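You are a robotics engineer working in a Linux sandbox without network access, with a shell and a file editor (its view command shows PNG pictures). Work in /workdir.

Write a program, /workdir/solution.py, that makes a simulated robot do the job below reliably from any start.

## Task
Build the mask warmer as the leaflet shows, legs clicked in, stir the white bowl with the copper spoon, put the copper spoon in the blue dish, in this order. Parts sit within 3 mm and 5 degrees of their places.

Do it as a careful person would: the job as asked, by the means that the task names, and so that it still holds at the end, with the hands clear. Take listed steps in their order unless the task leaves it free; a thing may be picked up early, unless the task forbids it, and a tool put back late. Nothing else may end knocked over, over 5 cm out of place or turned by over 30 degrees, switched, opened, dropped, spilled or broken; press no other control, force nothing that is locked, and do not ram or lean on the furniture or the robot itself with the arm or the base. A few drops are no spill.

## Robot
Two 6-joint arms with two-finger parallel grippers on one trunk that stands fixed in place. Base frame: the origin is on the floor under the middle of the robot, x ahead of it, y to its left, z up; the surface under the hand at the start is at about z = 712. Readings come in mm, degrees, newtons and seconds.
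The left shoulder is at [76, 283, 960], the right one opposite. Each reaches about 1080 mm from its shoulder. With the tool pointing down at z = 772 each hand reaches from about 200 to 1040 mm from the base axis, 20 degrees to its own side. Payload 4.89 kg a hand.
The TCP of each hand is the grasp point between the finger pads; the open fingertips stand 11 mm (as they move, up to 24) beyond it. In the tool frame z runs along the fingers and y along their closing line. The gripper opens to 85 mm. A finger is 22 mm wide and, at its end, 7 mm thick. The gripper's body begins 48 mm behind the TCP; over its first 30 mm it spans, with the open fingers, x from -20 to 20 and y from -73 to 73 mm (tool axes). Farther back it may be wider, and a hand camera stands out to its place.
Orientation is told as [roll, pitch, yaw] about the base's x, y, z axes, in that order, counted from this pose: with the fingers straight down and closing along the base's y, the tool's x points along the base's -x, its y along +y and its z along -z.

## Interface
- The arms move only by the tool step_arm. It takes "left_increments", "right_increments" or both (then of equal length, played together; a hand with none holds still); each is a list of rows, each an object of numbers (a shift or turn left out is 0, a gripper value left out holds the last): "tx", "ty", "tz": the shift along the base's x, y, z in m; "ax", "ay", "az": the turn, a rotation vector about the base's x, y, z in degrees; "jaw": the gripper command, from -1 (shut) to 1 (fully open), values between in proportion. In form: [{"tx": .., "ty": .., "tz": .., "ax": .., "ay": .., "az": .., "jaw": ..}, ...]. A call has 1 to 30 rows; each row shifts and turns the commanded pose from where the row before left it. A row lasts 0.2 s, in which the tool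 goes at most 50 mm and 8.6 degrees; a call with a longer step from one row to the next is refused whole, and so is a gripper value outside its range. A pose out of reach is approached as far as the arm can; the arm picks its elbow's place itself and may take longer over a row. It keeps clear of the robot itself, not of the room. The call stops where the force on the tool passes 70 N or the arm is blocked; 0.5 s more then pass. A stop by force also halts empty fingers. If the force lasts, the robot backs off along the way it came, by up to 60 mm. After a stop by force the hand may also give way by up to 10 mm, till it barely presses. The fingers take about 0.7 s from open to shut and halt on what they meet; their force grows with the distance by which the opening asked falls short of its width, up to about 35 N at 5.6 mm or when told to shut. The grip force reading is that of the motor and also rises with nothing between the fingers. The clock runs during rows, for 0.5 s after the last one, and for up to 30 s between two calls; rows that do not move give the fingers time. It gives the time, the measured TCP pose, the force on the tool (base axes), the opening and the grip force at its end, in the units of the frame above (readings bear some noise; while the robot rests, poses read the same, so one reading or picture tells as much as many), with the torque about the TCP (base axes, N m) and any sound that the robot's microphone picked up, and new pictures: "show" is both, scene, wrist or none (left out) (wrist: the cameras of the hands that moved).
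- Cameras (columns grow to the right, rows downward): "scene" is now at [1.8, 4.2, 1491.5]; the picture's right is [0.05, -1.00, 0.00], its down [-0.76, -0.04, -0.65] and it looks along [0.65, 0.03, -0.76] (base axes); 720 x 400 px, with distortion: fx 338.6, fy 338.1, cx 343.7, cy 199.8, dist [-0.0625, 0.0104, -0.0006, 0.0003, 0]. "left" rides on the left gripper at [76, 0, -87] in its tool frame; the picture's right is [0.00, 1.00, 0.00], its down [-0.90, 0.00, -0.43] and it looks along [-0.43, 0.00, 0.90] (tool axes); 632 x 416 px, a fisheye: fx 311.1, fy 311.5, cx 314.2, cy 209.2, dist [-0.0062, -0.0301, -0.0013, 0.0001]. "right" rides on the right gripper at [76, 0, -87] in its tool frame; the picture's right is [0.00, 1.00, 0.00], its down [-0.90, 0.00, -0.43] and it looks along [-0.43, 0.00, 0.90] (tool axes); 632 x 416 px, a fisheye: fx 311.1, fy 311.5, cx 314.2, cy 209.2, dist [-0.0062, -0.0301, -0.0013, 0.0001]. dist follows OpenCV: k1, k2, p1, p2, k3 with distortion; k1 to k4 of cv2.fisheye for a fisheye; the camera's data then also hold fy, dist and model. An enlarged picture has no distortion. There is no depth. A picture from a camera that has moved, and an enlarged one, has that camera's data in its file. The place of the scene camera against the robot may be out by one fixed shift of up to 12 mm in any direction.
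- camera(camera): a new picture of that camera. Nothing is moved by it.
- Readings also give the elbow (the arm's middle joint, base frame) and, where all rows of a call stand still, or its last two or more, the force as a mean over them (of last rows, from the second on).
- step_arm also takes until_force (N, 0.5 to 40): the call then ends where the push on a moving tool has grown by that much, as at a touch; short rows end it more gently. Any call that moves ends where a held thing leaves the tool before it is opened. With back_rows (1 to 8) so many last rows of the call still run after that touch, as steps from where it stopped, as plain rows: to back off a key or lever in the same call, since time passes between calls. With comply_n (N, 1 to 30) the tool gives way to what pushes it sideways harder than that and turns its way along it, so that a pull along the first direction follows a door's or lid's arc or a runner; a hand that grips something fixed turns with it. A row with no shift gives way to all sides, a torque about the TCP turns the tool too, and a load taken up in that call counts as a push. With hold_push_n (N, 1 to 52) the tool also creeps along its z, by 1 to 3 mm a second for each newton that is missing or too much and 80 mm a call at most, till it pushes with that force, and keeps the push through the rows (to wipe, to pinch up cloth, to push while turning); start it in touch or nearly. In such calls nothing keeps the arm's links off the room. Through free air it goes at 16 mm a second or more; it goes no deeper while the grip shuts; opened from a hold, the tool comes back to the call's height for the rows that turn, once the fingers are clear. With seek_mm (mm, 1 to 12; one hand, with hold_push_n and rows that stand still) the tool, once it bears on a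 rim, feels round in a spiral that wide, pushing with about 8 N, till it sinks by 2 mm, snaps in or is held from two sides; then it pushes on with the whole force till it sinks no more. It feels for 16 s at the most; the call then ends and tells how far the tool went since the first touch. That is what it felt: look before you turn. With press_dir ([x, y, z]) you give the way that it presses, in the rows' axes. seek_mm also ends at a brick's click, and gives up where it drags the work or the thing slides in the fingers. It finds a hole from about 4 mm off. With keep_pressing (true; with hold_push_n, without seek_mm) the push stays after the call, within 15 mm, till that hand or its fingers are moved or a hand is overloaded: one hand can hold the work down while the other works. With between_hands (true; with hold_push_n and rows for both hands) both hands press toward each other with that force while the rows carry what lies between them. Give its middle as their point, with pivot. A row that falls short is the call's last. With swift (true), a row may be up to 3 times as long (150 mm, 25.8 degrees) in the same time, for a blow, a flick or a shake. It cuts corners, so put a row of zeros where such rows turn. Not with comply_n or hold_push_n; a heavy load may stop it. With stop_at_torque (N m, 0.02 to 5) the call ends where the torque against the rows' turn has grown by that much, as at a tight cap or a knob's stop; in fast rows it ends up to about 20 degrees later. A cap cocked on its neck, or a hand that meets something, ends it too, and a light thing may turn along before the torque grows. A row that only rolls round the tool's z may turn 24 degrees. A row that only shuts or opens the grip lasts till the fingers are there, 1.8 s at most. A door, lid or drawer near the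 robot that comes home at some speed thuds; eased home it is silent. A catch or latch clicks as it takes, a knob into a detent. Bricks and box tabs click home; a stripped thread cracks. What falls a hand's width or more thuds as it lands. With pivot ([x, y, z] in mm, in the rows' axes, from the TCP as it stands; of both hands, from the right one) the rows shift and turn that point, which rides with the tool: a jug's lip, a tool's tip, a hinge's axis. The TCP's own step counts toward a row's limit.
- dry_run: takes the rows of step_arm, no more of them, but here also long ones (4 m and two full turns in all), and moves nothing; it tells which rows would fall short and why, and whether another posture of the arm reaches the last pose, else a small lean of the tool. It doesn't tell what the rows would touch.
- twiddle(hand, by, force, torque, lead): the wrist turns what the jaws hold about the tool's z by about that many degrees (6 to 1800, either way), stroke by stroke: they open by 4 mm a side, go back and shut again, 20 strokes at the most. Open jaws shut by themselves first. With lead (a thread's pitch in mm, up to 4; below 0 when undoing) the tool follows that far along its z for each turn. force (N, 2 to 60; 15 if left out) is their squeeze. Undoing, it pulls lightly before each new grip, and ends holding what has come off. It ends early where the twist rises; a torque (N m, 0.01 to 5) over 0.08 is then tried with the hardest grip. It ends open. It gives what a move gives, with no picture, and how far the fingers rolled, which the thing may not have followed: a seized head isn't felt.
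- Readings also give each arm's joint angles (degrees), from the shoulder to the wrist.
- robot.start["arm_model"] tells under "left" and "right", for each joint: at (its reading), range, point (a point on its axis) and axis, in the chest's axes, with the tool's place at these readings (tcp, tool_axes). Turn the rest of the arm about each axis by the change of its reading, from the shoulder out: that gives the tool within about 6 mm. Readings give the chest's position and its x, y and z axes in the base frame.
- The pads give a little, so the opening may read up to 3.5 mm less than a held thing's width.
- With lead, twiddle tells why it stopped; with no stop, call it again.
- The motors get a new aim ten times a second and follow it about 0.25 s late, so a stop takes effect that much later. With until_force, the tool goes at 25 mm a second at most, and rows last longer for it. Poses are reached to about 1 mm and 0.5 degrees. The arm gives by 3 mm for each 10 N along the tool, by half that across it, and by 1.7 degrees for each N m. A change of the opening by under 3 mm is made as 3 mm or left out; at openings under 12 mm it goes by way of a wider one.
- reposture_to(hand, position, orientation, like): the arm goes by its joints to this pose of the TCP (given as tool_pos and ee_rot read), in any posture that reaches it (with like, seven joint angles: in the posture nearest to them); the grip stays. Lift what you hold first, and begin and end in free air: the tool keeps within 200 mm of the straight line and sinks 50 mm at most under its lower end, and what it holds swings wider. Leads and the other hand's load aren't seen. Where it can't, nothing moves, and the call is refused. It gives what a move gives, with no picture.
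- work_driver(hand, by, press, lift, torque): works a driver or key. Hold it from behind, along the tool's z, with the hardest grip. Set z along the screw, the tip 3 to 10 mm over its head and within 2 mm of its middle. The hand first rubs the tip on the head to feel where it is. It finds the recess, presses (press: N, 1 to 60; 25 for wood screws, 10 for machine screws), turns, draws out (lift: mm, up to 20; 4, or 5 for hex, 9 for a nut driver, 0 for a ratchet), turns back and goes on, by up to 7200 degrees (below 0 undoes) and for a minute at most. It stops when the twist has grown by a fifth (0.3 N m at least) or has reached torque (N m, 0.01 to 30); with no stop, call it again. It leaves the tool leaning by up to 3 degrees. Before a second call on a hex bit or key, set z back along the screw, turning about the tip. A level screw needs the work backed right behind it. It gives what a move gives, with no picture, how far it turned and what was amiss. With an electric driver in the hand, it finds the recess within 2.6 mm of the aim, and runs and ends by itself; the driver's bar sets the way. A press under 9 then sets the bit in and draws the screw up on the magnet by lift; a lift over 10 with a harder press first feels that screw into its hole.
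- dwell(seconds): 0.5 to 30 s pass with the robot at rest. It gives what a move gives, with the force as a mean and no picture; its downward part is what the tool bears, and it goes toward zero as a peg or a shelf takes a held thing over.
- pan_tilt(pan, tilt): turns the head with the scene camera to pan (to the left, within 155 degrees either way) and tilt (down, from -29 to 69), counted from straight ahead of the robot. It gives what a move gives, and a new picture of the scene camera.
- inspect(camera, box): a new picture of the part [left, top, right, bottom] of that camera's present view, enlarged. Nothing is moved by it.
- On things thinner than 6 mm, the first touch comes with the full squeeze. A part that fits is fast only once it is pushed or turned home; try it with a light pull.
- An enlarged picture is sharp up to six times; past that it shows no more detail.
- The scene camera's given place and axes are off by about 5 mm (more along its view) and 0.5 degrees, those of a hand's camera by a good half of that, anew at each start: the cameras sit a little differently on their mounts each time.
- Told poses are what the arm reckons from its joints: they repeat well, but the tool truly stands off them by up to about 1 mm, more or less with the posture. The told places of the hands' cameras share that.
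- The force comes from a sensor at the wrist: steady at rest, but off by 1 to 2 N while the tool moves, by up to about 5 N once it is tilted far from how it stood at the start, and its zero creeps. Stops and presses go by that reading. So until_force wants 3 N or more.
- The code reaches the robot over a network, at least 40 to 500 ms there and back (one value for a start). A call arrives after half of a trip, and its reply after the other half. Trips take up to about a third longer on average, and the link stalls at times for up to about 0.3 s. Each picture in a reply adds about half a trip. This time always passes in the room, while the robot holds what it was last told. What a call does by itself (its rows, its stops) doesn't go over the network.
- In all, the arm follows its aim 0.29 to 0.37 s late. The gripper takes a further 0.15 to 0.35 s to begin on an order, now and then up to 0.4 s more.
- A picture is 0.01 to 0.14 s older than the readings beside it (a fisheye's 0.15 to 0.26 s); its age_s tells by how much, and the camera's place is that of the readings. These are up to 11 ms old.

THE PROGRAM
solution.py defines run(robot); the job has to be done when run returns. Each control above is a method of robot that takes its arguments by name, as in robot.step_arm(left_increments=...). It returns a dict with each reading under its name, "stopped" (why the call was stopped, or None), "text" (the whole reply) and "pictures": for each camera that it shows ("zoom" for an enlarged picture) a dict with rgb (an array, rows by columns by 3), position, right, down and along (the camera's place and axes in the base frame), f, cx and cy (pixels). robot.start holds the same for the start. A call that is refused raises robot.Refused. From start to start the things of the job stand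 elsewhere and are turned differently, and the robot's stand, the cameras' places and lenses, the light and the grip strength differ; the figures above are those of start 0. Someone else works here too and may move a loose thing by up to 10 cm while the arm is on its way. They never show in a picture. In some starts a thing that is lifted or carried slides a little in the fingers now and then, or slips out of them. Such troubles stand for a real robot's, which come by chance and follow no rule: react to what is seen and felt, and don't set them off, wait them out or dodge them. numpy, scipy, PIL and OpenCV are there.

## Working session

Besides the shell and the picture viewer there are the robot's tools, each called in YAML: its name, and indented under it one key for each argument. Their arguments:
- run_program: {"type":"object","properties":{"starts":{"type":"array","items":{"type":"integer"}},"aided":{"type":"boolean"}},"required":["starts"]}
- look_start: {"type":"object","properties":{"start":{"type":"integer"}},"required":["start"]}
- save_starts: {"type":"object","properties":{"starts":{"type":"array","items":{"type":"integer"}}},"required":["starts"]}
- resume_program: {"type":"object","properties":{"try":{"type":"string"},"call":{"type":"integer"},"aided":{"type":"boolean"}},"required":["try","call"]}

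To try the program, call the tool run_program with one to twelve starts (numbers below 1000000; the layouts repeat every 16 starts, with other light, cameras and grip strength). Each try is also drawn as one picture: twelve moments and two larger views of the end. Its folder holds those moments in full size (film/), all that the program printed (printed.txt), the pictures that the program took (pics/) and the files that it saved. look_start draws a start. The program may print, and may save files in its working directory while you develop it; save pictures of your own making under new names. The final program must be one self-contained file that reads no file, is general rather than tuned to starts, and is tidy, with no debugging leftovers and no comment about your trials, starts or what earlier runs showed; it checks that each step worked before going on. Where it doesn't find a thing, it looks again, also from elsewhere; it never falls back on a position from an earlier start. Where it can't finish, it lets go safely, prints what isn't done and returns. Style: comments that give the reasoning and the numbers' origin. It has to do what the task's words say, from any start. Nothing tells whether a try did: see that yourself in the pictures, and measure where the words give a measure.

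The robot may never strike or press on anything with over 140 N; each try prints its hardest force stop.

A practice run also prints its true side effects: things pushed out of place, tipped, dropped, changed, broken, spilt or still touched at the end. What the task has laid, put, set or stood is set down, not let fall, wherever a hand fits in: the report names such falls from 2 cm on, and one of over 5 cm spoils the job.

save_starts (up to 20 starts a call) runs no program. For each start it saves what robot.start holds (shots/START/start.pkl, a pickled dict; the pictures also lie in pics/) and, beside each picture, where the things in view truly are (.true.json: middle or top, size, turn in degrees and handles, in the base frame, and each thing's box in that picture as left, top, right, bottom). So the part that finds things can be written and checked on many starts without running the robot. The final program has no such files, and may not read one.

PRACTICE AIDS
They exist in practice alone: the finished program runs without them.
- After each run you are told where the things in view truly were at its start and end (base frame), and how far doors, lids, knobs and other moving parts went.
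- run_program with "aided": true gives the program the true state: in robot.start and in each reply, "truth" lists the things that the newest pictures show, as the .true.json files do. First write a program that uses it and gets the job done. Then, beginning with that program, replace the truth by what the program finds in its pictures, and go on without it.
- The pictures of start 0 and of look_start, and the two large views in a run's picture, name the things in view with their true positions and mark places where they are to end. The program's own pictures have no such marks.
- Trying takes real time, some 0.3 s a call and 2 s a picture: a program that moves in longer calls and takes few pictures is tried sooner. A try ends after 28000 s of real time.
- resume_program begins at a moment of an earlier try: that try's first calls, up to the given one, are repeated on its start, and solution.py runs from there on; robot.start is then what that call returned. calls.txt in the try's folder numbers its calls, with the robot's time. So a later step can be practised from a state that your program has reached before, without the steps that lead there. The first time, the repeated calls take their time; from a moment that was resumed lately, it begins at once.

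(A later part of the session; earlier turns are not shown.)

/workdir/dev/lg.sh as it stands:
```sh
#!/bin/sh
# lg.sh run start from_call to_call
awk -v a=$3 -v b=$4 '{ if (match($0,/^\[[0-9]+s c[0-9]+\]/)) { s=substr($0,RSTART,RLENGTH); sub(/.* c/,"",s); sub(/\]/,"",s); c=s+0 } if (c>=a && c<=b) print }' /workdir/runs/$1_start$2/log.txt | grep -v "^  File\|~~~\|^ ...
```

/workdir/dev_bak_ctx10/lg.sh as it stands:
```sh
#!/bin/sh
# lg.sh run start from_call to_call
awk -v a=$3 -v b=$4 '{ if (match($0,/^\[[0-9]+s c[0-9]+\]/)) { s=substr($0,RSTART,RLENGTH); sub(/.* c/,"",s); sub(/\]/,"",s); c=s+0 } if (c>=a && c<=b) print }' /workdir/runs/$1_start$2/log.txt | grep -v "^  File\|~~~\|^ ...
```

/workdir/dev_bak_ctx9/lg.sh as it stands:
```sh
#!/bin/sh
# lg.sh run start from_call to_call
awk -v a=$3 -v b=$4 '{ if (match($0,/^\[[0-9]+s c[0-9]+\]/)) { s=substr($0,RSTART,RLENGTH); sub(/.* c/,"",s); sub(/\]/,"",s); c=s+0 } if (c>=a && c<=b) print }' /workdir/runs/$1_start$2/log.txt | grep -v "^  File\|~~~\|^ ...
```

run_program:
  starts: [141,142,143,144,145,146,147,148,149,150,151,152]

```text
start 141: the program ran to its end; ended at 972 s after 359 calls; force stops 0; side effects: none; picture: runs/059_start141/film.png
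truly, at the start (base frame, mm): red candle cup middle [586.0, -27.0, 727.0], turned -84.0 degrees; beeswax candle middle [579.0, -226.0, 732.0], turned -135.0 degrees; warming plate middle [957.0, 68.0, 721.0], turned -103.0 degrees; white bowl middle [702.0, -264.0, 744.0], turned -30.0 degrees; brass leg middle [871.0, 288.0, 765.0], turned -25.0 degrees; brass leg middle [850.0, 243.0, 765.0], turned -25.0 degrees; brass leg middle [828.0, 197.0, 765.0], turned -25.0 degrees; brass leg middle [807.0, 152.0, 765.0], turned -25.0 degrees; copper spoon middle [684.0, 79.0, 720.0], turned 176.0 degrees; blue dish top [495.0, -288.0, 715.0], turned -52.0 degrees; blue dish middle [495.0, -288.0, 719.0], turned -52.0 degrees; honey tin middle [383.0, -347.0, 722.0], turned -135.0 degrees; warmer base middle [768.0, -75.0, 722.0], turned -135.0 degrees; wrapped shea bar middle [446.0, -404.0, 722.0], turned -127.0 degrees; leg block middle [839.0, 220.0, 722.0], turned -115.0 degrees
truly, at the end (base frame, mm): red candle cup middle [766.0, -75.0, 734.0], turned -84.0 degrees; beeswax candle middle [767.0, -75.0, 743.0], turned -120.0 degrees; warming plate middle [766.0, -74.0, 807.0], turned -135.0 degrees; white bowl middle [765.0, -73.0, 835.0], turned -45.0 degrees; brass leg middle [693.0, -74.0, 766.0], turned -58.0 degrees; brass leg middle [766.0, -1.0, 766.0], turned -30.0 degrees; brass leg middle [767.0, -148.0, 766.0], turned -48.0 degrees; brass leg middle [840.0, -74.0, 766.0], turned -47.0 degrees; copper spoon middle [492.0, -284.0, 724.0], turned -52.0 degrees; blue dish top [495.0, -288.0, 715.0], turned -52.0 degrees; pink gift box left side middle [338.0, -675.0, 713.0], turned to 0.0 degrees (shut 90.0, open 0.0); pink gift box middle [260.0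, -597.0, 713.0], turned 135.0 degrees; pink gift box left front ear middle [407.0, -606.0, 713.0], turned to -0.0 degrees (shut 90.0, open 0.0); pink gift box front wall middle [328.0, -529.0, 713.0], turned to -0.0 degrees (shut 90.0, open 0.0)
truly, parts that move: pink gift box left side turns from 90 (shut) to 0 (open) degrees: 0 at the start, 0 to 0 on the way, 0 at the end; pink gift box left front ear turns from 90 (shut) to 0 (open) degrees: -0 at the start, -0 to -0 on the way, -0 at the end; pink gift box front wall turns from 90 (shut) to 0 (open) degrees: -0 at the start, -0 to -0 on the way, -0 at the end; pink gift box inner wall turns from 90 (shut) to 0 (open) degrees: 0 at the start, 0 to 0 on the way, 0 at the end; pink gift box right front ear turns from 90 (shut) to 0 (open) degrees: -0 at the start, -0 to -0 on the way, -0 at the end; pink gift box wall top turns from 90 (shut) to 0 (open) degrees: -0 at the start, -0 to -0 on the way, -0 at the end
cpu 141 ['[397s c156] the leg did not click', '[826s c312] there is no room to put the spoon', '[831s c314] there is no room to put the spoon'] | The job is done.

start 142: the program ran to its end; ended at 1040 s after 425 calls; force stops 0; side effects: none; picture: runs/059_start142/film.png
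truly, at the start (base frame, mm): red candle cup middle [606.0, 62.0, 727.0], turned 113.0 degrees; beeswax candle middle [457.0, -58.0, 732.0], turned 109.0 degrees; warming plate middle [994.0, 86.0, 721.0], turned 139.0 degrees; white bowl middle [657.0, -145.0, 744.0], turned -30.0 degrees; brass leg middle [894.0, 324.0, 765.0], turned -22.0 degrees; brass leg middle [875.0, 278.0, 765.0], turned -22.0 degrees; brass leg middle [857.0, 231.0, 765.0], turned -22.0 degrees; brass leg middle [838.0, 185.0, 765.0], turned -22.0 degrees; copper spoon middle [704.0, 61.0, 720.0], turned 46.0 degrees; blue dish top [553.0, -244.0, 715.0], turned -41.0 degrees; blue dish middle [553.0, -244.0, 719.0], turned -41.0 degrees; honey tin middle [418.0, -312.0, 722.0], turned -135.0 degrees; wrapped shea bar middle [482.0, -368.0, 722.0], turned -127.0 degrees; warmer base middle [803.0, -40.0, 722.0], turned -135.0 degrees; flat oil bottle middle [547.0, -424.0, 721.0], turned -55.0 degrees; leaflet middle [898.0, -267.0, 845.0], turned -138.0 degrees
truly, at the end (base frame, mm): red candle cup middle [802.0, -40.0, 734.0], turned 98.0 degrees; beeswax candle middle [802.0, -41.0, 743.0], turned 125.0 degrees; warming plate middle [994.0, 86.0, 721.0], turned 139.0 degrees; white bowl middle [657.0, -145.0, 744.0], turned -30.0 degrees; brass leg middle [894.0, 333.0, 766.0], turned -26.0 degrees; brass leg middle [803.0, 34.0, 766.0], turned -31.0 degrees; brass leg middle [803.0, -113.0, 766.0], turned -46.0 degrees; brass leg middle [877.0, -40.0, 766.0], turned -30.0 degrees; copper spoon middle [679.0, 88.0, 720.0], turned -1.0 degrees; blue dish top [553.0, -244.0, 715.0], turned -41.0 degrees; pink gift box left side middle [374.0, -640.0, 713.0], turned to 0.0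 degrees (shut 90.0, open 0.0); pink gift box middle [295.0, -562.0, 713.0], turned 135.0 degrees; pink gift box left back ear middle [306.0, -707.0, 713.0], turned to 0.0 degrees (shut 90.0, open 0.0); pink gift box back wall middle [228.0, -629.0, 713.0], turned to -0.0 degrees (shut 90.0, open 0.0)
truly, parts that move: pink gift box left side turns from 90 (shut) to 0 (open) degrees: 0 at the start, 0 to 0 on the way, 0 at the end; pink gift box left back ear turns from 90 (shut) to 0 (open) degrees: 0 at the start, 0 to 0 on the way, 0 at the end; pink gift box back wall turns from 90 (shut) to 0 (open) degrees: -0 at the start, -0 to -0 on the way, -0 at the end; pink gift box right front ear turns from 90 (shut) to 0 (open) degrees: -0 at the start, -0 to -0 on the way, -0 at the end; pink gift box inner wall turns from 90 (shut) to 0 (open) degrees: 0 at the start, 0 to 0 on the way, 0 at the end
cpu 185 ['[466s c207] the leg was not found', '[580s c249] the leg was not found', '[666s c284] the leg was not found', '[757s c321] the leg was not found', '[850s c356] the leg was not found', '[945s c393] the leg was not found', '[1030s c423] the leg is not between the fingers'] | Not done: click in leg 4; lay the plate on the legs; set the bowl in the ring; stir the bowl; lay th

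start 143: the program ran to its end; ended at 953 s after 396 calls; force stops 0; side effects: none; picture: runs/059_start143/film.png
truly, at the start (base frame, mm): red candle cup middle [489.0, 11.0, 727.0], turned -105.0 degrees; beeswax candle middle [463.0, -78.0, 732.0], turned 138.0 degrees; warming plate middle [902.0, 134.0, 721.0], turned -153.0 degrees; white bowl middle [596.0, -160.0, 744.0], turned -44.0 degrees; brass leg middle [839.0, 287.0, 765.0], turned -38.0 degrees; brass leg middle [808.0, 248.0, 765.0], turned -38.0 degrees; brass leg middle [778.0, 208.0, 765.0], turned -38.0 degrees; brass leg middle [747.0, 169.0, 765.0], turned -38.0 degrees; copper spoon middle [597.0, 102.0, 720.0], turned -132.0 degrees; blue dish top [421.0, -207.0, 715.0], turned -54.0 degrees; leaflet middle [877.0, -260.0, 845.0], turned -128.0 degrees; blue dish middle [421.0, -207.0, 719.0], turned -54.0 degrees; warmer base middle [697.0, -4.0, 722.0], turned -135.0 degrees; flat oil bottle middle [441.0, -389.0, 721.0], turned -55.0 degrees; wrapped shea bar middle [375.0, -333.0, 722.0], turned -127.0 degrees; leg block middle [793.0, 228.0, 722.0], turned -128.0 degrees
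truly, at the end (base frame, mm): red candle cup middle [697.0, -4.0, 734.0], turned -105.0 degrees; beeswax candle middle [698.0, -4.0, 743.0], turned 152.0 degrees; warming plate middle [697.0, -5.0, 807.0], turned -135.0 degrees; white bowl middle [696.0, -5.0, 835.0], turned -30.0 degrees; brass leg middle [624.0, -4.0, 766.0], turned -69.0 degrees; brass leg middle [697.0, 69.0, 766.0], turned -43.0 degrees; brass leg middle [697.0, -78.0, 766.0], turned -68.0 degrees; brass leg middle [771.0, -4.0, 766.0], turned -42.0 degrees; copper spoon middle [421.0, -205.0, 724.0], turned 126.0 degrees; blue dish top [421.0, -207.0, 715.0], turned -54.0 degrees; second window handle middle [732.0, -652.0, 1077.0], turned to 0.0 degrees (shut 0.0, open 90.0); pink gift box left side middle [268.0, -605.0, 713.0], turned to 0.0 degrees (shut 90.0, open 0.0); pink gift box left front ear middle [336.0, -536.0, 713.0], turned to -0.0 degrees (shut 90.0, open 0.0)
truly, parts that move: second window handle turns from 0 (shut) to 90 (open) degrees: 0 at the start, 0 to 0 on the way, 0 at the end; pink gift box left side turns from 90 (shut) to 0 (open) degrees: 0 at the start, 0 to 0 on the way, 0 at the end; pink gift box left front ear turns from 90 (shut) to 0 (open) degrees: -0 at the start, -0 to -0 on the way, -0 at the end; pink gift box inner wall turns from 90 (shut) to 0 (open) degrees: 0 at the start, 0 to 0 on the way, 0 at the end; pink gift box wall top turns from 90 (shut) to 0 (open) degrees: -0 at the start, -0 to -0 on the way, -0 at the end
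cpu 171 ['[224s c104] the leg is not between the fingers', '[364s c171] the leg is not between the fingers', '[416s c190] the leg is not between the fingers', '[467s c209] the leg is not between the fingers', '[522s c228] the leg is not between the fingers', '[575s c247] the leg is not between the fingers', '[626s c266] the leg is not between the fingers'] | The job is done.

start 144: the program ran to its end; ended at 689 s after 265 calls; force stops 0; side effects: none; picture: runs/059_start144/film.png
truly, at the start (base frame, mm): red candle cup middle [580.0, -33.0, 727.0], turned 127.0 degrees; beeswax candle middle [462.0, -5.0, 732.0], turned 83.0 degrees; warming plate middle [963.0, 150.0, 721.0], turned 45.0 degrees; white bowl middle [645.0, -150.0, 744.0], turned -42.0 degrees; brass leg middle [901.0, 318.0, 765.0], turned -69.0 degrees; brass leg middle [854.0, 300.0, 765.0], turned -69.0 degrees; brass leg middle [808.0, 282.0, 765.0], turned -69.0 degrees; brass leg middle [761.0, 263.0, 765.0], turned -69.0 degrees; copper spoon middle [648.0, 102.0, 720.0], turned 61.0 degrees; blue dish top [536.0, -241.0, 715.0], turned -39.0 degrees; leg block middle [831.0, 291.0, 722.0], turned -159.0 degrees; blue dish middle [536.0, -241.0, 719.0], turned -39.0 degrees; honey tin middle [383.0, -276.0, 722.0], turned -135.0 degrees; wrapped shea bar middle [446.0, -333.0, 722.0], turned -127.0 degrees; flat oil bottle middle [512.0, -389.0, 721.0], turned -55.0 degrees; warmer base middle [768.0, -4.0, 722.0], turned -135.0 degrees
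truly, at the end (base frame, mm): red candle cup middle [768.0, -4.0, 734.0], turned 141.0 degrees; beeswax candle middle [769.0, -5.0, 743.0], turned 98.0 degrees; warming plate middle [769.0, -4.0, 807.0], turned -45.0 degrees; white bowl middle [768.0, -5.0, 835.0], turned -26.0 degrees; brass leg middle [694.0, -4.0, 766.0], turned -106.0 degrees; brass leg middle [768.0, 69.0, 766.0], turned -91.0 degrees; brass leg middle [768.0, -78.0, 766.0], turned -106.0 degrees; brass leg middle [841.0, -4.0, 766.0], turned -74.0 degrees; copper spoon middle [537.0, -244.0, 724.0], turned -39.0 degrees; blue dish top [536.0, -241.0, 715.0], turned -39.0 degrees; pink gift box left side middle [338.0, -605.0, 713.0], turned to 0.0 degrees (shut 90.0, open 0.0); pink gift box left back ear middle [271.0, -672.0, 713.0], turned to 0.0 degrees (shut 90.0, open 0.0)
truly, parts that move: pink gift box left side turns from 90 (shut) to 0 (open) degrees: 0 at the start, 0 to 0 on the way, 0 at the end; pink gift box left back ear turns from 90 (shut) to 0 (open) degrees: 0 at the start, 0 to 0 on the way, 0 at the end; pink gift box inner wall turns from 90 (shut) to 0 (open) degrees: 0 at the start, 0 to 0 on the way, 0 at the end; pink gift box wall top turns from 90 (shut) to 0 (open) degrees: -0 at the start, -0 to -0 on the way, -0 at the end
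cpu 60 [] | The job is done.

start 145: the program ran to its end; ended at 675 s after 267 calls; force stops 0; side effects: none; picture: runs/059_start145/film.png
truly, at the start (base frame, mm): red candle cup middle [525.0, 36.0, 727.0], turned 102.0 degrees; beeswax candle middle [658.0, 188.0, 732.0], turned -63.0 degrees; warming plate middle [999.0, 140.0, 721.0], turned 133.0 degrees; white bowl middle [614.0, -35.0, 744.0], turned -48.0 degrees; brass leg middle [920.0, 400.0, 765.0], turned -47.0 degrees; brass leg middle [883.0, 366.0, 765.0], turned -47.0 degrees; brass leg middle [847.0, 331.0, 765.0], turned -47.0 degrees; brass leg middle [810.0, 297.0, 765.0], turned -47.0 degrees; copper spoon middle [737.0, 166.0, 720.0], turned 45.0 degrees; blue dish top [555.0, -188.0, 715.0], turned -41.0 degrees; blue dish middle [555.0, -188.0, 719.0], turned -41.0 degrees; honey tin middle [418.0, -241.0, 722.0], turned -135.0 degrees; wrapped shea bar middle [482.0, -298.0, 722.0], turned -127.0 degrees; flat oil bottle middle [547.0, -354.0, 721.0], turned -55.0 degrees; pink gift box inner wall middle [402.0, -385.0, 713.0], turned to 0.0 degrees (shut 90.0, open 0.0)
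truly, at the end (base frame, mm): red candle cup middle [802.0, 30.0, 734.0], turned 116.0 degrees; beeswax candle middle [802.0, 30.0, 743.0], turned -63.0 degrees; warming plate middle [802.0, 31.0, 807.0], turned 135.0 degrees; white bowl middle [802.0, 31.0, 835.0], turned -48.0 degrees; brass leg middle [729.0, 31.0, 766.0], turned -72.0 degrees; brass leg middle [802.0, 105.0, 766.0], turned -74.0 degrees; brass leg middle [802.0, -43.0, 766.0], turned -76.0 degrees; brass leg middle [876.0, 31.0, 766.0], turned -65.0 degrees; copper spoon middle [550.0, -187.0, 724.0], turned -42.0 degrees; blue dish top [555.0, -188.0, 715.0], turned -41.0 degrees; pink gift box left back ear middle [306.0, -636.0, 713.0], turned to 0.0 degrees (shut 90.0, open 0.0); pink gift box left side middle [374.0, -569.0, 713.0], turned to 0.0 degrees (shut 90.0, open 0.0)
truly, parts that move: pink gift box inner wall turns from 90 (shut) to 0 (open) degrees: 0 at the start, 0 to 0 on the way, 0 at the end; pink gift box left back ear turns from 90 (shut) to 0 (open) degrees: 0 at the start, 0 to 0 on the way, 0 at the end; pink gift box left side turns from 90 (shut) to 0 (open) degrees: 0 at the start, 0 to 0 on the way, 0 at the end; pink gift box wall top turns from 90 (shut) to 0 (open) degrees: -0 at the start, -0 to -0 on the way, -0 at the end
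cpu 65 [] | The job is done.

start 146: the program ran to its end; ended at 935 s after 386 calls; force stops 0; side effects: none; picture: runs/059_start146/film.png
truly, at the start (base frame, mm): red candle cup middle [446.0, -98.0, 727.0], turned 139.0 degrees; beeswax candle middle [385.0, -167.0, 732.0], turned -36.0 degrees; warming plate middle [898.0, 80.0, 721.0], turned 164.0 degrees; white bowl middle [536.0, -250.0, 744.0], turned -60.0 degrees; brass leg middle [775.0, 164.0, 765.0], turned -61.0 degrees; brass leg middle [731.0, 141.0, 765.0], turned -61.0 degrees; brass leg middle [687.0, 117.0, 765.0], turned -61.0 degrees; brass leg middle [643.0, 93.0, 765.0], turned -61.0 degrees; copper spoon middle [533.0, 0.0, 720.0], turned 87.0 degrees; blue dish top [372.0, -305.0, 715.0], turned -40.0 degrees; leaflet middle [767.0, -386.0, 845.0], turned -142.0 degrees; blue dish middle [372.0, -305.0, 719.0], turned -40.0 degrees; flat oil bottle middle [406.0, -495.0, 721.0], turned -55.0 degrees; wrapped shea bar middle [340.0, -439.0, 722.0], turned -127.0 degrees; warmer base middle [662.0, -110.0, 722.0], turned -135.0 degrees; honey tin middle [277.0, -382.0, 722.0], turned -135.0 degrees
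truly, at the end (base frame, mm): red candle cup middle [661.0, -109.0, 734.0], turned 150.0 degrees; beeswax candle middle [661.0, -109.0, 743.0], turned -20.0 degrees; warming plate middle [898.0, 77.0, 721.0], turned 166.0 degrees; white bowl middle [536.0, -250.0, 744.0], turned -60.0 degrees; brass leg middle [544.0, 29.0, 719.0], turned -120.0 degrees; brass leg middle [661.0, -36.0, 766.0], turned -80.0 degrees; brass leg middle [662.0, -183.0, 766.0], turned -79.0 degrees; brass leg middle [735.0, -109.0, 766.0], turned -81.0 degrees; copper spoon middle [483.0, -93.0, 720.0], turned -121.0 degrees; blue dish top [372.0, -305.0, 715.0], turned -40.0 degrees; second window handle middle [697.0, -758.0, 1077.0], turned to 0.0 degrees (shut 0.0, open 90.0); pink gift box left front ear middle [301.0, -641.0, 713.0], turned to -0.0 degrees (shut 90.0, open 0.0)
truly, parts that move: second window handle turns from 0 (shut) to 90 (open) degrees: 0 at the start, 0 to 0 on the way, 0 at the end; pink gift box left front ear turns from 90 (shut) to 0 (open) degrees: -0 at the start, -0 to -0 on the way, -0 at the end; pink gift box inner wall turns from 90 (shut) to 0 (open) degrees: 0 at the start, 0 to 0 on the way, 0 at the end
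cpu 168 ['[355s c162] the leg has slid down in the fingers', '[486s c220] the leg did not click', '[511s c234] the leg did not click', '[581s c263] the leg is not between the fingers', '[630s c281] the fingers did not get down around the leg', '[734s c319] the leg was not found', '[780s c339] the leg is not between the fingers'] | Not done: click in leg 4; lay the plate on the legs; set the bowl in the ring; stir the bowl; lay th

start 147: the program ran to its end; ended at 606 s after 268 calls; force stops 0; side effects: none; picture: runs/059_start147/film.png
truly, at the start (base frame, mm): red candle cup middle [593.0, -43.0, 727.0], turned 33.0 degrees; beeswax candle middle [599.0, 66.0, 732.0], turned -105.0 degrees; warming plate middle [967.0, 117.0, 721.0], turned 62.0 degrees; white bowl middle [664.0, -142.0, 744.0], turned 40.0 degrees; brass leg middle [892.0, 292.0, 765.0], turned -46.0 degrees; brass leg middle [856.0, 257.0, 765.0], turned -46.0 degrees; brass leg middle [820.0, 223.0, 765.0], turned -46.0 degrees; brass leg middle [784.0, 188.0, 765.0], turned -46.0 degrees; copper spoon middle [715.0, 69.0, 720.0], turned 37.0 degrees; blue dish top [539.0, -254.0, 715.0], turned -34.0 degrees; blue dish middle [539.0, -254.0, 719.0], turned -34.0 degrees; flat oil bottle middle [547.0, -424.0, 721.0], turned -55.0 degrees; leg block middle [838.0, 240.0, 722.0], turned -136.0 degrees; wrapped shea bar middle [482.0, -368.0, 722.0], turned -127.0 degrees; leaflet middle [991.0, -285.0, 845.0], turned -131.0 degrees; second window handle middle [838.0, -688.0, 1077.0], turned to 0.0 degrees (shut 0.0, open 90.0)
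truly, at the end (base frame, mm): red candle cup middle [803.0, -39.0, 734.0], turned 33.0 degrees; beeswax candle middle [803.0, -40.0, 743.0], turned -121.0 degrees; warming plate middle [803.0, -40.0, 807.0], turned 45.0 degrees; white bowl middle [803.0, -40.0, 835.0], turned 40.0 degrees; brass leg middle [730.0, -39.0, 766.0], turned -80.0 degrees; brass leg middle [803.0, 34.0, 766.0], turned -65.0 degrees; brass leg middle [803.0, -113.0, 766.0], turned -80.0 degrees; brass leg middle [877.0, -40.0, 766.0], turned -64.0 degrees; copper spoon middle [538.0, -256.0, 724.0], turned -34.0 degrees; blue dish top [539.0, -254.0, 715.0], turned -34.0 degrees; pink gift box left side middle [374.0, -640.0, 713.0], turned to 0.0 degrees (shut 90.0, open 0.0); pink gift box middle [295.0, -562.0, 713.0], turned 135.0 degrees; pink gift box left back ear middle [306.0, -707.0, 713.0], turned to 0.0 degrees (shut 90.0, open 0.0); pink gift box back wall middle [228.0, -629.0, 713.0], turned to -0.0 degrees (shut 90.0, open 0.0)
truly, parts that move: second window handle turns from 0 (shut) to 90 (open) degrees: 0 at the start, 0 to 0 on the way, 0 at the end; pink gift box left side turns from 90 (shut) to 0 (open) degrees: 0 at the start, 0 to 0 on the way, 0 at the end; pink gift box left back ear turns from 90 (shut) to 0 (open) degrees: 0 at the start, 0 to 0 on the way, 0 at the end; pink gift box back wall turns from 90 (shut) to 0 (open) degrees: -0 at the start, -0 to -0 on the way, -0 at the end; pink gift box inner wall turns from 90 (shut) to 0 (open) degrees: 0 at the start, 0 to 0 on the way, 0 at the end; pink gift box right front ear turns from 90 (shut) to 0 (open) degrees: -0 at the start, -0 to -0 on the way, -0 at the end; pink gift box wall top turns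 from 90 (shut) to 0 (open) degrees: -0 at the start, -0 to -0 on the way, -0 at the end
cpu 63 [] | The job is done.

start 148: the program ran to its end; ended at 652 s after 267 calls; force stops 0; side effects: none; picture: runs/059_start148/film.png
truly, at the start (base frame, mm): red candle cup middle [501.0, -40.0, 727.0], turned -76.0 degrees; beeswax candle middle [463.0, 25.0, 732.0], turned 66.0 degrees; warming plate middle [920.0, 146.0, 721.0], turned -4.0 degrees; white bowl middle [621.0, -111.0, 744.0], turned 25.0 degrees; brass leg middle [885.0, 370.0, 765.0], turned -57.0 degrees; brass leg middle [843.0, 343.0, 765.0], turned -57.0 degrees; brass leg middle [801.0, 316.0, 765.0], turned -57.0 degrees; brass leg middle [759.0, 289.0, 765.0], turned -57.0 degrees; copper spoon middle [611.0, 160.0, 720.0], turned -120.0 degrees; blue dish top [490.0, -185.0, 715.0], turned -42.0 degrees; blue dish middle [490.0, -185.0, 719.0], turned -42.0 degrees; leg block middle [822.0, 329.0, 722.0], turned -147.0 degrees; wrapped shea bar middle [411.0, -298.0, 722.0], turned -127.0 degrees; honey tin middle [347.0, -241.0, 722.0], turned -135.0 degrees; flat oil bottle middle [477.0, -354.0, 721.0], turned -55.0 degrees; warmer base middle [733.0, 31.0, 722.0], turned -135.0 degrees
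truly, at the end (base frame, mm): red candle cup middle [732.0, 31.0, 734.0], turned -61.0 degrees; beeswax candle middle [733.0, 31.0, 743.0], turned 80.0 degrees; warming plate middle [732.0, 32.0, 807.0], turned -45.0 degrees; white bowl middle [733.0, 33.0, 835.0], turned 41.0 degrees; brass leg middle [659.0, 31.0, 766.0], turned -75.0 degrees; brass leg middle [732.0, 105.0, 766.0], turned -75.0 degrees; brass leg middle [732.0, -43.0, 766.0], turned -90.0 degrees; brass leg middle [806.0, 31.0, 766.0], turned -75.0 degrees; copper spoon middle [489.0, -184.0, 724.0], turned 138.0 degrees; blue dish top [490.0, -185.0, 715.0], turned -42.0 degrees; pink gift box left side middle [303.0, -569.0, 713.0], turned to 0.0 degrees (shut 90.0, open 0.0); second window handle middle [767.0, -617.0, 1077.0], turned to 0.0 degrees (shut 0.0, open 90.0); pink gift box left back ear middle [235.0, -636.0, 713.0], turned to 0.0 degrees (shut 90.0, open 0.0)
truly, parts that move: pink gift box left side turns from 90 (shut) to 0 (open) degrees: 0 at the start, 0 to 0 on the way, 0 at the end; second window handle turns from 0 (shut) to 90 (open) degrees: 0 at the start, 0 to 0 on the way, 0 at the end; pink gift box left back ear turns from 90 (shut) to 0 (open) degrees: 0 at the start, 0 to 0 on the way, 0 at the end; pink gift box inner wall turns from 90 (shut) to 0 (open) degrees: 0 at the start, 0 to 0 on the way, 0 at the end; pink gift box wall top turns from 90 (shut) to 0 (open) degrees: -0 at the start, -0 to -0 on the way, -0 at the end
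cpu 69 [] | The job is done.

start 149: the program ran to its end; ended at 747 s after 303 calls; force stops 0; side effects: none; picture: runs/059_start149/film.png
truly, at the start (base frame, mm): red candle cup middle [396.0, -48.0, 727.0], turned 104.0 degrees; beeswax candle middle [502.0, 161.0, 732.0], turned 141.0 degrees; warming plate middle [808.0, 85.0, 721.0], turned -137.0 degrees; white bowl middle [537.0, -183.0, 744.0], turned 62.0 degrees; brass leg middle [781.0, 356.0, 765.0], turned -25.0 degrees; brass leg middle [760.0, 311.0, 765.0], turned -25.0 degrees; brass leg middle [739.0, 265.0, 765.0], turned -25.0 degrees; brass leg middle [718.0, 220.0, 765.0], turned -25.0 degrees; copper spoon middle [557.0, 87.0, 720.0], turned 44.0 degrees; blue dish top [386.0, -249.0, 715.0], turned -41.0 degrees; warmer base middle [626.0, -4.0, 722.0], turned -135.0 degrees; leaflet middle [857.0, -153.0, 845.0], turned -136.0 degrees; blue dish middle [386.0, -249.0, 719.0], turned -41.0 degrees; leg block middle [749.0, 288.0, 722.0], turned -115.0 degrees; flat oil bottle middle [371.0, -389.0, 721.0], turned -55.0 degrees; wrapped shea bar middle [305.0, -333.0, 722.0], turned -127.0 degrees
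truly, at the end (base frame, mm): red candle cup middle [625.0, -4.0, 734.0], turned 119.0 degrees; beeswax candle middle [625.0, -5.0, 743.0], turned 126.0 degrees; warming plate middle [625.0, -5.0, 807.0], turned -136.0 degrees; white bowl middle [625.0, -6.0, 835.0], turned 76.0 degrees; brass leg middle [552.0, -4.0, 766.0], turned -59.0 degrees; brass leg middle [626.0, 69.0, 766.0], turned -43.0 degrees; brass leg middle [625.0, -78.0, 766.0], turned -58.0 degrees; brass leg middle [699.0, -5.0, 766.0], turned -46.0 degrees; copper spoon middle [386.0, -249.0, 724.0], turned 139.0 degrees; blue dish top [386.0, -249.0, 715.0], turned -41.0 degrees; second window handle middle [661.0, -652.0, 1077.0], turned to 0.0 degrees (shut 0.0, open 90.0); second window sash middle [522.0, -898.0, 1390.0], turned to 0.0 degrees (shut 0.0, open 80.0); pink gift box left front ear middle [266.0, -536.0, 713.0], turned to -0.0 degrees (shut 90.0, open 0.0)
truly, parts that move: second window handle turns from 0 (shut) to 90 (open) degrees: 0 at the start, 0 to 0 on the way, 0 at the end; second window sash turns from 0 (shut) to 80 (open) degrees: 0 at the start, 0 to 0 on the way, 0 at the end; pink gift box left front ear turns from 90 (shut) to 0 (open) degrees: -0 at the start, -0 to -0 on the way, -0 at the end; pink gift box inner wall turns from 90 (shut) to 0 (open) degrees: 0 at the start, 0 to 0 on the way, 0 at the end; pink gift box wall top turns from 90 (shut) to 0 (open) degrees: -0 at the start, -0 to -0 on the way, -0 at the end
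cpu 125 [] | The job is done.

start 150: the program ran to its end; ended at 657 s after 281 calls; force stops 0; side effects: none; picture: runs/059_start150/film.png
truly, at the start (base frame, mm): red candle cup middle [394.0, -53.0, 727.0], turned -57.0 degrees; beeswax candle middle [433.0, 25.0, 732.0], turned 4.0 degrees; warming plate middle [803.0, 92.0, 721.0], turned -146.0 degrees; white bowl middle [547.0, -179.0, 744.0], turned 115.0 degrees; brass leg middle [767.0, 299.0, 765.0], turned -31.0 degrees; brass leg middle [741.0, 256.0, 765.0], turned -31.0 degrees; brass leg middle [715.0, 213.0, 765.0], turned -31.0 degrees; brass leg middle [690.0, 170.0, 765.0], turned -31.0 degrees; copper spoon middle [578.0, 76.0, 720.0], turned 41.0 degrees; blue dish top [367.0, -253.0, 715.0], turned -43.0 degrees; leaflet middle [783.0, -269.0, 845.0], turned -129.0 degrees; warmer base middle [662.0, -40.0, 722.0], turned -135.0 degrees; blue dish middle [367.0, -253.0, 719.0], turned -43.0 degrees; leg block middle [728.0, 234.0, 722.0], turned -121.0 degrees
truly, at the end (base frame, mm): red candle cup middle [661.0, -40.0, 734.0], turned -42.0 degrees; beeswax candle middle [662.0, -41.0, 743.0], turned 3.0 degrees; warming plate middle [662.0, -40.0, 807.0], turned -135.0 degrees; white bowl middle [661.0, -39.0, 835.0], turned 130.0 degrees; brass leg middle [588.0, -40.0, 766.0], turned -56.0 degrees; brass leg middle [662.0, 34.0, 766.0], turned -43.0 degrees; brass leg middle [662.0, -113.0, 766.0], turned -57.0 degrees; brass leg middle [735.0, -40.0, 766.0], turned -45.0 degrees; copper spoon middle [368.0, -251.0, 724.0], turned 137.0 degrees; blue dish top [367.0, -253.0, 715.0], turned -43.0 degrees; second window handle middle [696.0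, -688.0, 1077.0], turned to 0.0 degrees (shut 0.0, open 90.0); pink gift box left front ear middle [301.0, -571.0, 713.0], turned to -0.0 degrees (shut 90.0, open 0.0); pink gift box left side middle [232.0, -640.0, 713.0], turned to 0.0 degrees (shut 90.0, open 0.0)
truly, parts that move: second window handle turns from 0 (shut) to 90 (open) degrees: 0 at the start, 0 to 0 on the way, 0 at the end; pink gift box left front ear turns from 90 (shut) to 0 (open) degrees: -0 at the start, -0 to -0 on the way, -0 at the end; pink gift box left side turns from 90 (shut) to 0 (open) degrees: 0 at the start, 0 to 0 on the way, 0 at the end; pink gift box inner wall turns from 90 (shut) to 0 (open) degrees: 0 at the start, 0 to 0 on the way, 0 at the end; pink gift box wall top turns from 90 (shut) to 0 (open) degrees: -0 at the start, -0 to -0 on the way, -0 at the end
cpu 90 ['[83s c27] the cup is no longer there'] | The job is done.

start 151: the program ran to its end; ended at 769 s after 305 calls; force stops 0; side effects: none; picture: runs/059_start151/film.png
truly, at the start (base frame, mm): red candle cup middle [435.0, -35.0, 727.0], turned -125.0 degrees; beeswax candle middle [483.0, 76.0, 732.0], turned 111.0 degrees; warming plate middle [874.0, 87.0, 721.0], turned 122.0 degrees; white bowl middle [595.0, -152.0, 744.0], turned -1.0 degrees; brass leg middle [839.0, 328.0, 765.0], turned -35.0 degrees; brass leg middle [811.0, 286.0, 765.0], turned -35.0 degrees; brass leg middle [782.0, 245.0, 765.0], turned -35.0 degrees; brass leg middle [754.0, 204.0, 765.0], turned -35.0 degrees; copper spoon middle [631.0, 128.0, 720.0], turned 58.0 degrees; blue dish top [370.0, -168.0, 715.0], turned -34.0 degrees; leaflet middle [879.0, -202.0, 845.0], turned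 -135.0 degrees; leg block middle [797.0, 266.0, 722.0], turned -125.0 degrees; flat oil bottle middle [441.0, -389.0, 721.0], turned -55.0 degrees; warmer base middle [697.0, -4.0, 722.0], turned -135.0 degrees; wrapped shea bar middle [376.0, -333.0, 722.0], turned -127.0 degrees
truly, at the end (base frame, mm): red candle cup middle [696.0, -4.0, 734.0], turned -126.0 degrees; beeswax candle middle [696.0, -5.0, 743.0], turned 110.0 degrees; warming plate middle [696.0, -5.0, 807.0], turned 135.0 degrees; white bowl middle [696.0, -6.0, 835.0], turned 13.0 degrees; brass leg middle [623.0, -4.0, 766.0], turned -77.0 degrees; brass leg middle [697.0, 69.0, 766.0], turned -45.0 degrees; brass leg middle [697.0, -78.0, 766.0], turned -58.0 degrees; brass leg middle [770.0, -4.0, 766.0], turned -43.0 degrees; copper spoon middle [369.0, -168.0, 724.0], turned 146.0 degrees; blue dish top [370.0, -168.0, 715.0], turned -34.0 degrees; second window handle middle [732.0, -652.0, 1077.0], turned to 0.0 degrees (shut 0.0, open 90.0); pink gift box left side middle [268.0, -604.0, 713.0], turned to 0.0 degrees (shut 90.0, open 0.0); pink gift box left front ear middle [337.0, -535.0, 713.0], turned to -0.0 degrees (shut 90.0, open 0.0)
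truly, parts that move: pink gift box left side turns from 90 (shut) to 0 (open) degrees: 0 at the start, 0 to 0 on the way, 0 at the end; pink gift box left front ear turns from 90 (shut) to 0 (open) degrees: -0 at the start, -0 to -0 on the way, -0 at the end; pink gift box inner wall turns from 90 (shut) to 0 (open) degrees: 0 at the start, 0 to 0 on the way, 0 at the end; pink gift box wall top turns from 90 (shut) to 0 (open) degrees: -0 at the start, -0 to -0 on the way, -0 at the end; pink gift box right front ear turns from 90 (shut) to 0 (open) degrees: -0 at the start, -0 to -0 on the way, -0 at the end; second window handle turns from 0 (shut) to 90 (open) degrees: 0 at the start, 0 to 0 on the way, 0 at the end
cpu 106 [] | The job is done.

start 152: the program ran to its end; ended at 661 s after 287 calls; force stops 0; side effects: none; picture: runs/059_start152/film.png
truly, at the start (base frame, mm): red candle cup middle [549.0, -94.0, 727.0], turned 27.0 degrees; beeswax candle middle [464.0, -51.0, 732.0], turned 40.0 degrees; warming plate middle [997.0, 149.0, 721.0], turned 74.0 degrees; white bowl middle [685.0, -172.0, 744.0], turned 158.0 degrees; brass leg middle [921.0, 298.0, 765.0], turned -38.0 degrees; brass leg middle [891.0, 258.0, 765.0], turned -38.0 degrees; brass leg middle [860.0, 219.0, 765.0], turned -38.0 degrees; brass leg middle [829.0, 179.0, 765.0], turned -38.0 degrees; copper spoon middle [627.0, 135.0, 720.0], turned 41.0 degrees; blue dish top [553.0, -272.0, 715.0], turned -52.0 degrees; blue dish middle [553.0, -272.0, 719.0], turned -52.0 degrees; wrapped shea bar middle [446.0, -333.0, 722.0], turned -127.0 degrees; honey tin middle [383.0, -276.0, 722.0], turned -135.0 degrees; flat oil bottle middle [512.0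, -389.0, 721.0], turned -55.0 degrees; leg block middle [875.0, 238.0, 722.0], turned -128.0 degrees; warmer base middle [768.0, -4.0, 722.0], turned -135.0 degrees
truly, at the end (base frame, mm): red candle cup middle [765.0, -4.0, 734.0], turned 39.0 degrees; beeswax candle middle [765.0, -4.0, 743.0], turned 56.0 degrees; warming plate middle [766.0, -4.0, 807.0], turned 46.0 degrees; white bowl middle [766.0, -4.0, 835.0], turned 174.0 degrees; brass leg middle [693.0, -5.0, 766.0], turned -76.0 degrees; brass leg middle [766.0, 69.0, 766.0], turned -44.0 degrees; brass leg middle [767.0, -78.0, 766.0], turned -59.0 degrees; brass leg middle [840.0, -4.0, 766.0], turned -45.0 degrees; copper spoon middle [549.0, -272.0, 724.0], turned -54.0 degrees; blue dish top [553.0, -272.0, 715.0], turned -52.0 degrees; pink gift box left side middle [338.0, -605.0, 713.0], turned to 0.0 degrees (shut 90.0, open 0.0); pink gift box left back ear middle [271.0, -672.0, 713.0], turned to 0.0 degrees (shut 90.0, open 0.0)
truly, parts that move: pink gift box left side turns from 90 (shut) to 0 (open) degrees: 0 at the start, 0 to 0 on the way, 0 at the end; pink gift box left back ear turns from 90 (shut) to 0 (open) degrees: 0 at the start, 0 to 0 on the way, 0 at the end; pink gift box inner wall turns from 90 (shut) to 0 (open) degrees: 0 at the start, 0 to 0 on the way, 0 at the end; pink gift box wall top turns from 90 (shut) to 0 (open) degrees: -0 at the start, -0 to -0 on the way, -0 at the end
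cpu 73 ['[390s c181] stopped in row 5 (left hand): the held thing left the tool; the'] | The job is done.
```

```bash
cd /workdir/dev; cp -r /workdir/dev /workdir/dev_bak_ctx11 2>/dev/null; ./lg.sh 059 142 160 250 200
```

```text
[358s c161] #46 check_load leg ok (876.2,278.4,748.3 y68.4 t0.2) d=[ 0.7 -0.1 0.2] r=[ 0. -0.2 -0. ] ag=0.87/78 col=0.13
 in hand leg [ 0.7 -0.1 0.2] [-0.1 -0.2 0. ] w 14.0 slide 0.5
[358s c161] bring [-18. 731. 4.]
[364s c163] #47 confirm base ok (804.3,-39.8,711.6 y45.3 t0.0) d=[0.8 0.3 0. ] r=[0. 0. 0.1] ag=0.96/220 col=0.99
[364s c164] #48 check_load leg ok (802.9,33.1,775.9 y60.0 t0.5) d=[-0.2 0.3 -0.8] r=[ 0.3 0.3 -0. ] ag=0.80/80 col=0.13
 in hand leg [-0.2 0.3 -0.8] [-0.2 0.3 0. ] w 14.0 slide 0.8
[369s c166] line_up [-0.6 -0.4 16.1]
[371s c167] creep (True, ([-0.1, 0.6, 12.1]), [1.5, 0.8, -1.9], '(803.3,34.1,730.2 y60.0 t0.0)')
[373s c168] [804.3, 33.5, 789.8] w 14.0 g 37.2 F [0.5, 0.8, 10.5] []
[375s c169] [805.6, 33.4, 778.6] w 14.0 g 37.0 F [-0.6, 2.3, 19.4] ['heard: snap']
[390s c177] #49 spot leg block ok (866.3,254.4,711.6 y68.6 t0.0) d=[0.5 0.9 0. ] r=[ 0. 0. -0.1] ag=0.97/229 col=1.00
[390s c178] #50 confirm leg NO (895.4,325.4,720.6 y68.6 t0.0) d=[1.7 1.1 0. ] r=[0. 0. 0.] ag=0.24/131 col=0.21
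[390s c178] #51 confirm leg NO (896.0,325.5,718.9 y68.6 t0.0) d=[ 2.3 1.3 -1.7] r=[ 0. 0. -0.] ag=0.22/119 col=0.21
[395s c180] #52 spot leg NO (895.0,340.9,720.6 y0.0 t0.0) d=[-1.5 -0.1 0. ] r=[0. 0. 0.] ag=0.33/130 col=0.21
[395s c180] #53 spot leg NO (895.8,327.4,720.6 y0.0 t0.0) d=[0.7 0.4 0. ] r=[0. 0. 0.] ag=0.27/130 col=0.26
 ranked leg 1 [(0.27, '(862.7,306.3,738.6 y32.1 t90.0)'), (0.24, '(876.1,314.3,738.6 y32.6 t90.0)'), (0.22, '(855.2,300.2,738.6 y33.2 t90.0)')]
 ranked leg 1 [(0.24, '(848.9,305.4,738.6 y27.0 t90.0)'), (0.22, '(895.1,338.8,720.6 y0.0 t0.0)'), (0.19, '(874.2,316.8,738.6 y28.4 t90.0)')]
 ranked leg 1 [(0.52, '(891.6,309.8,718.6 y76.9 t90.0)'), (0.43, '(892.0,311.1,719.1 y-102.9 t92.2)'), (0.39, '(894.5,327.6,720.6 y0.0 t0.0)')]
[414s c188] #54 borne_out leg NO (891.6,309.8,718.6 y76.9 t90.0) d=[0. 0. 0.] r=[-0. 0. 0.] ag=0.00/71 col=0.00
[414s c188] #55 borne_out leg NO (893.6,310.7,719.8 y-101.6 t92.3) d=[ 1.6 -0.4 0.7] r=[-0. -0. 0.] ag=0.01/69 col=0.00
[414s c188] #56 borne_out leg NO (882.7,288.1,738.6 y74.6 t90.0) d=[-3. -1.3 0. ] r=[ 0. 0. -2.1] ag=0.07/118 col=0.11
[414s c188] #57 borne_out leg NO (893.0,341.1,718.6 y74.1 t90.0) d=[-5.4 3.4 0. ] r=[-0. -0. -3.2] ag=0.07/107 col=0.00
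[414s c188] #58 borne_out leg NO (888.9,307.6,738.6 y75.7 t90.0) d=[-0.6 3.5 0. ] r=[ 0. -0. -1.5] ag=0.09/117 col=0.08
[414s c188] #59 borne_out leg NO (895.7,327.4,718.6 y76.9 t90.0) d=[0. 0. 0.] r=[0. 0. 0.] ag=0.00/86 col=0.00
 ranked leg 1 []
 ranked leg 1 [(0.25, '(892.7,339.8,720.6 y-0.0 t0.0)'), (0.25, '(889.6,334.6,719.9 y-0.0 t4.9)'), (0.2, '(893.9,329.0,720.6 y0.0 t0.0)')]
 ranked leg 1 [(0.38, '(838.9,-359.3,718.6 y45.3 t90.0)'), (0.31, '(833.8,-352.8,728.6 y45.7 t90.0)'), (0.28, '(827.9,-345.7,738.6 y45.1 t90.0)')]
[446s c200] #60 borne_out leg NO (840.6,-364.8,718.6 y48.8 t90.0) d=[ 1.7 -5.5 0. ] r=[ 0. -0. 3.5] ag=0.18/131 col=0.00
[446s c200] #61 borne_out leg NO (833.3,-353.5,728.6 y46.0 t90.0) d=[-0.5 -0.7 0. ] r=[ 0. -0. 0.3] ag=0.14/131 col=0.00
 ranked leg 1 []
 ranked leg 1 [(0.13, '(1136.2,424.7,720.6 y-0.0 t0.0)'), (0.13, '(1137.4,418.9,720.6 y-0.0 t0.0)'), (0.13, '(1136.2,418.5,720.6 y-0.0 t0.0)')]
 ranked leg 1 [(0.0, '(946.4,-83.9,718.6 y144.7 t90.0)'), (0.0, '(856.9,-176.6,718.6 y129.7 t90.0)'), (0.0, '(934.3,-71.6,718.6 y150.6 t90.0)')]
 ranked leg 1 [(0.0, '(945.4,-71.5,718.6 y152.3 t90.0)'), (0.0, '(928.6,-60.9,718.6 y157.5 t90.0)'), (0.0, '(854.3,-171.4,718.6 y135.7 t90.0)')]
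[466s c207] TROUBLE the leg was not found
Trouble (click in leg 4): the leg was not found
[474s c212] #62 spot leg block ok (866.3,254.8,711.6 y68.6 t0.0) d=[0.1 0.4 0. ] r=[ 0. 0. -0.2] ag=0.97/229 col=1.00
[474s c213] #63 confirm leg NO (895.5,326.0,720.6 y68.6 t0.0) d=[1.8 1.4 0. ] r=[0. 0. 0.] ag=0.24/131 col=0.24
[474s c213] #64 confirm leg NO (894.0,325.1,722.2 y68.6 t0.0) d=[0.3 0.5 1.6] r=[ 0. 0. -0.] ag=0.23/131 col=0.24
[480s c215] #65 spot leg NO (893.2,326.8,720.6 y0.0 t0.0) d=[ 0.9 -0.6 0. ] r=[0. 0. 0.] ag=0.19/130 col=0.45
[480s c215] #66 spot leg NO (897.2,327.1,720.6 y-0.0 t0.0) d=[ 0.7 -0.3 0. ] r=[ 0. 0. -0.] ag=0.28/130 col=0.24
 ranked leg 1 [(0.27, '(862.3,305.8,738.6 y32.6 t90.0)'), (0.21, '(894.9,340.6,720.6 y0.0 t0.0)'), (0.2, '(875.3,315.1,738.6 y31.2 t90.0)')]
 ranked leg 1 [(0.32, '(894.3,339.6,720.6 y0.0 t0.0)'), (0.31, '(894.0,338.9,720.6 y0.0 t0.0)'), (0.28, '(861.5,305.8,738.6 y31.2 t90.0)')]
[493s c221] #67 borne_out leg NO (894.8,340.0,720.6 y-0.0 t0.0) d=[0.5 0.4 0. ] r=[ 0. 0. -0.] ag=0.39/131 col=0.03
[493s c221] #68 borne_out leg NO (893.4,339.5,720.6 y0.0 t0.0) d=[-0.6 0.6 0. ] r=[0. 0. 0.] ag=0.27/131 col=0.34
 ranked leg 1 []
 ranked leg 1 [(0.49, '(892.7,311.3,718.6 y77.4 t90.0)'), (0.4, '(887.1,299.2,738.6 y76.0 t90.0)'), (0.38, '(890.6,305.9,728.6 y77.2 t90.0)')]
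[511s c226] #69 borne_out leg NO (892.7,311.3,718.6 y77.4 t90.0) d=[0. 0. 0.] r=[-0. 0. 0.] ag=0.00/73 col=0.00
[511s c226] #70 borne_out leg NO (887.7,301.2,738.6 y76.7 t90.0) d=[0.6 2. 0. ] r=[0. 0. 0.6] ag=0.12/121 col=0.11
[511s c226] #71 borne_out leg NO (891.0,306.8,728.6 y78.2 t90.0) d=[0.4 0.9 0. ] r=[-0. -0. 1.] ag=0.07/95 col=0.00
[511s c226] #72 borne_out leg NO (893.1,311.3,719.3 y-104.4 t90.8) d=[0. 0. 0.] r=[ 0. -0. 0.] ag=0.00/71 col=0.00
[511s c226] #73 borne_out leg NO (897.0,339.3,718.6 y77.0 t90.0) d=[-1.9 2.4 0. ] r=[ 0. -0. -1.] ag=0.10/104 col=0.00
[511s c226] #74 borne_out leg NO (896.2,325.7,718.6 y77.6 t90.0) d=[0. 0. 0.] r=[-0. 0. -0.] ag=0.00/84 col=0.00
 ranked leg 1 []
 ranked leg 1 [(0.24, '(894.4,324.4,720.6 y0.0 t0.0)'), (0.24, '(894.4,324.6,720.6 y0.0 t0.0)'), (0.09, '(895.1,323.6,719.1 y-0.0 t1.1)')]
 ranked leg 1 [(0.36, '(837.8,-357.7,718.6 y43.2 t90.0)'), (0.32, '(833.2,-351.9,728.6 y44.8 t90.0)'), (0.26, '(838.0,-357.7,719.4 y-117.3 t90.2)')]
[543s c238] #75 borne_out leg NO (834.3,-358.9,718.6 y40.3 t90.0) d=[-3.5 -1.2 0. ] r=[-0. -0. -2.9] ag=0.13/131 col=0.00
[543s c238] #76 borne_out leg NO (833.8,-354.0,728.6 y45.9 t90.0) d=[ 0.6 -2.1 0. ] r=[ 0. -0. 1.1] ag=0.14/131 col=0.00
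 ranked leg 1 []
 ranked leg 1 [(0.13, '(1134.5,425.1,720.6 y0.0 t0.0)'), (0.12, '(1135.5,425.3,720.6 y0.0 t0.0)'), (0.11, '(1137.3,419.5,720.6 y-0.0 t0.0)')]
 ranked leg 1 [(0.37, '(608.8,-143.3,738.6 y34.0 t90.0)'), (0.21, '(606.5,-147.3,733.9 y33.6 t86.0)'), (0.0, '(945.5,-86.3,718.6 y140.0 t90.0)')]
[567s c245] #77 borne_out leg NO (607.7,-144.7,738.6 y35.3 t90.0) d=[-1.1 -1.5 0. ] r=[0. 0. 1.2] ag=0.13/92 col=0.10
 ranked leg 1 []
 ranked leg 1 [(0.32, '(772.7,69.6,738.6 y172.0 t90.0)'), (0.18, '(772.7,70.1,735.5 y170.6 t88.5)'), (0.0, '(947.4,-73.4,718.6 y152.2 t90.0)')]
[580s c249] #78 borne_out leg NO (775.1,66.6,738.6 y168.9 t90.0) d=[ 2.4 -2.9 0. ] r=[ 0. 0. -3.1] ag=0.11/123 col=-0.08
 ranked leg 1 []
[580s c249] TROUBLE the leg was not found
Trouble (click in leg 4): the leg was not found
```

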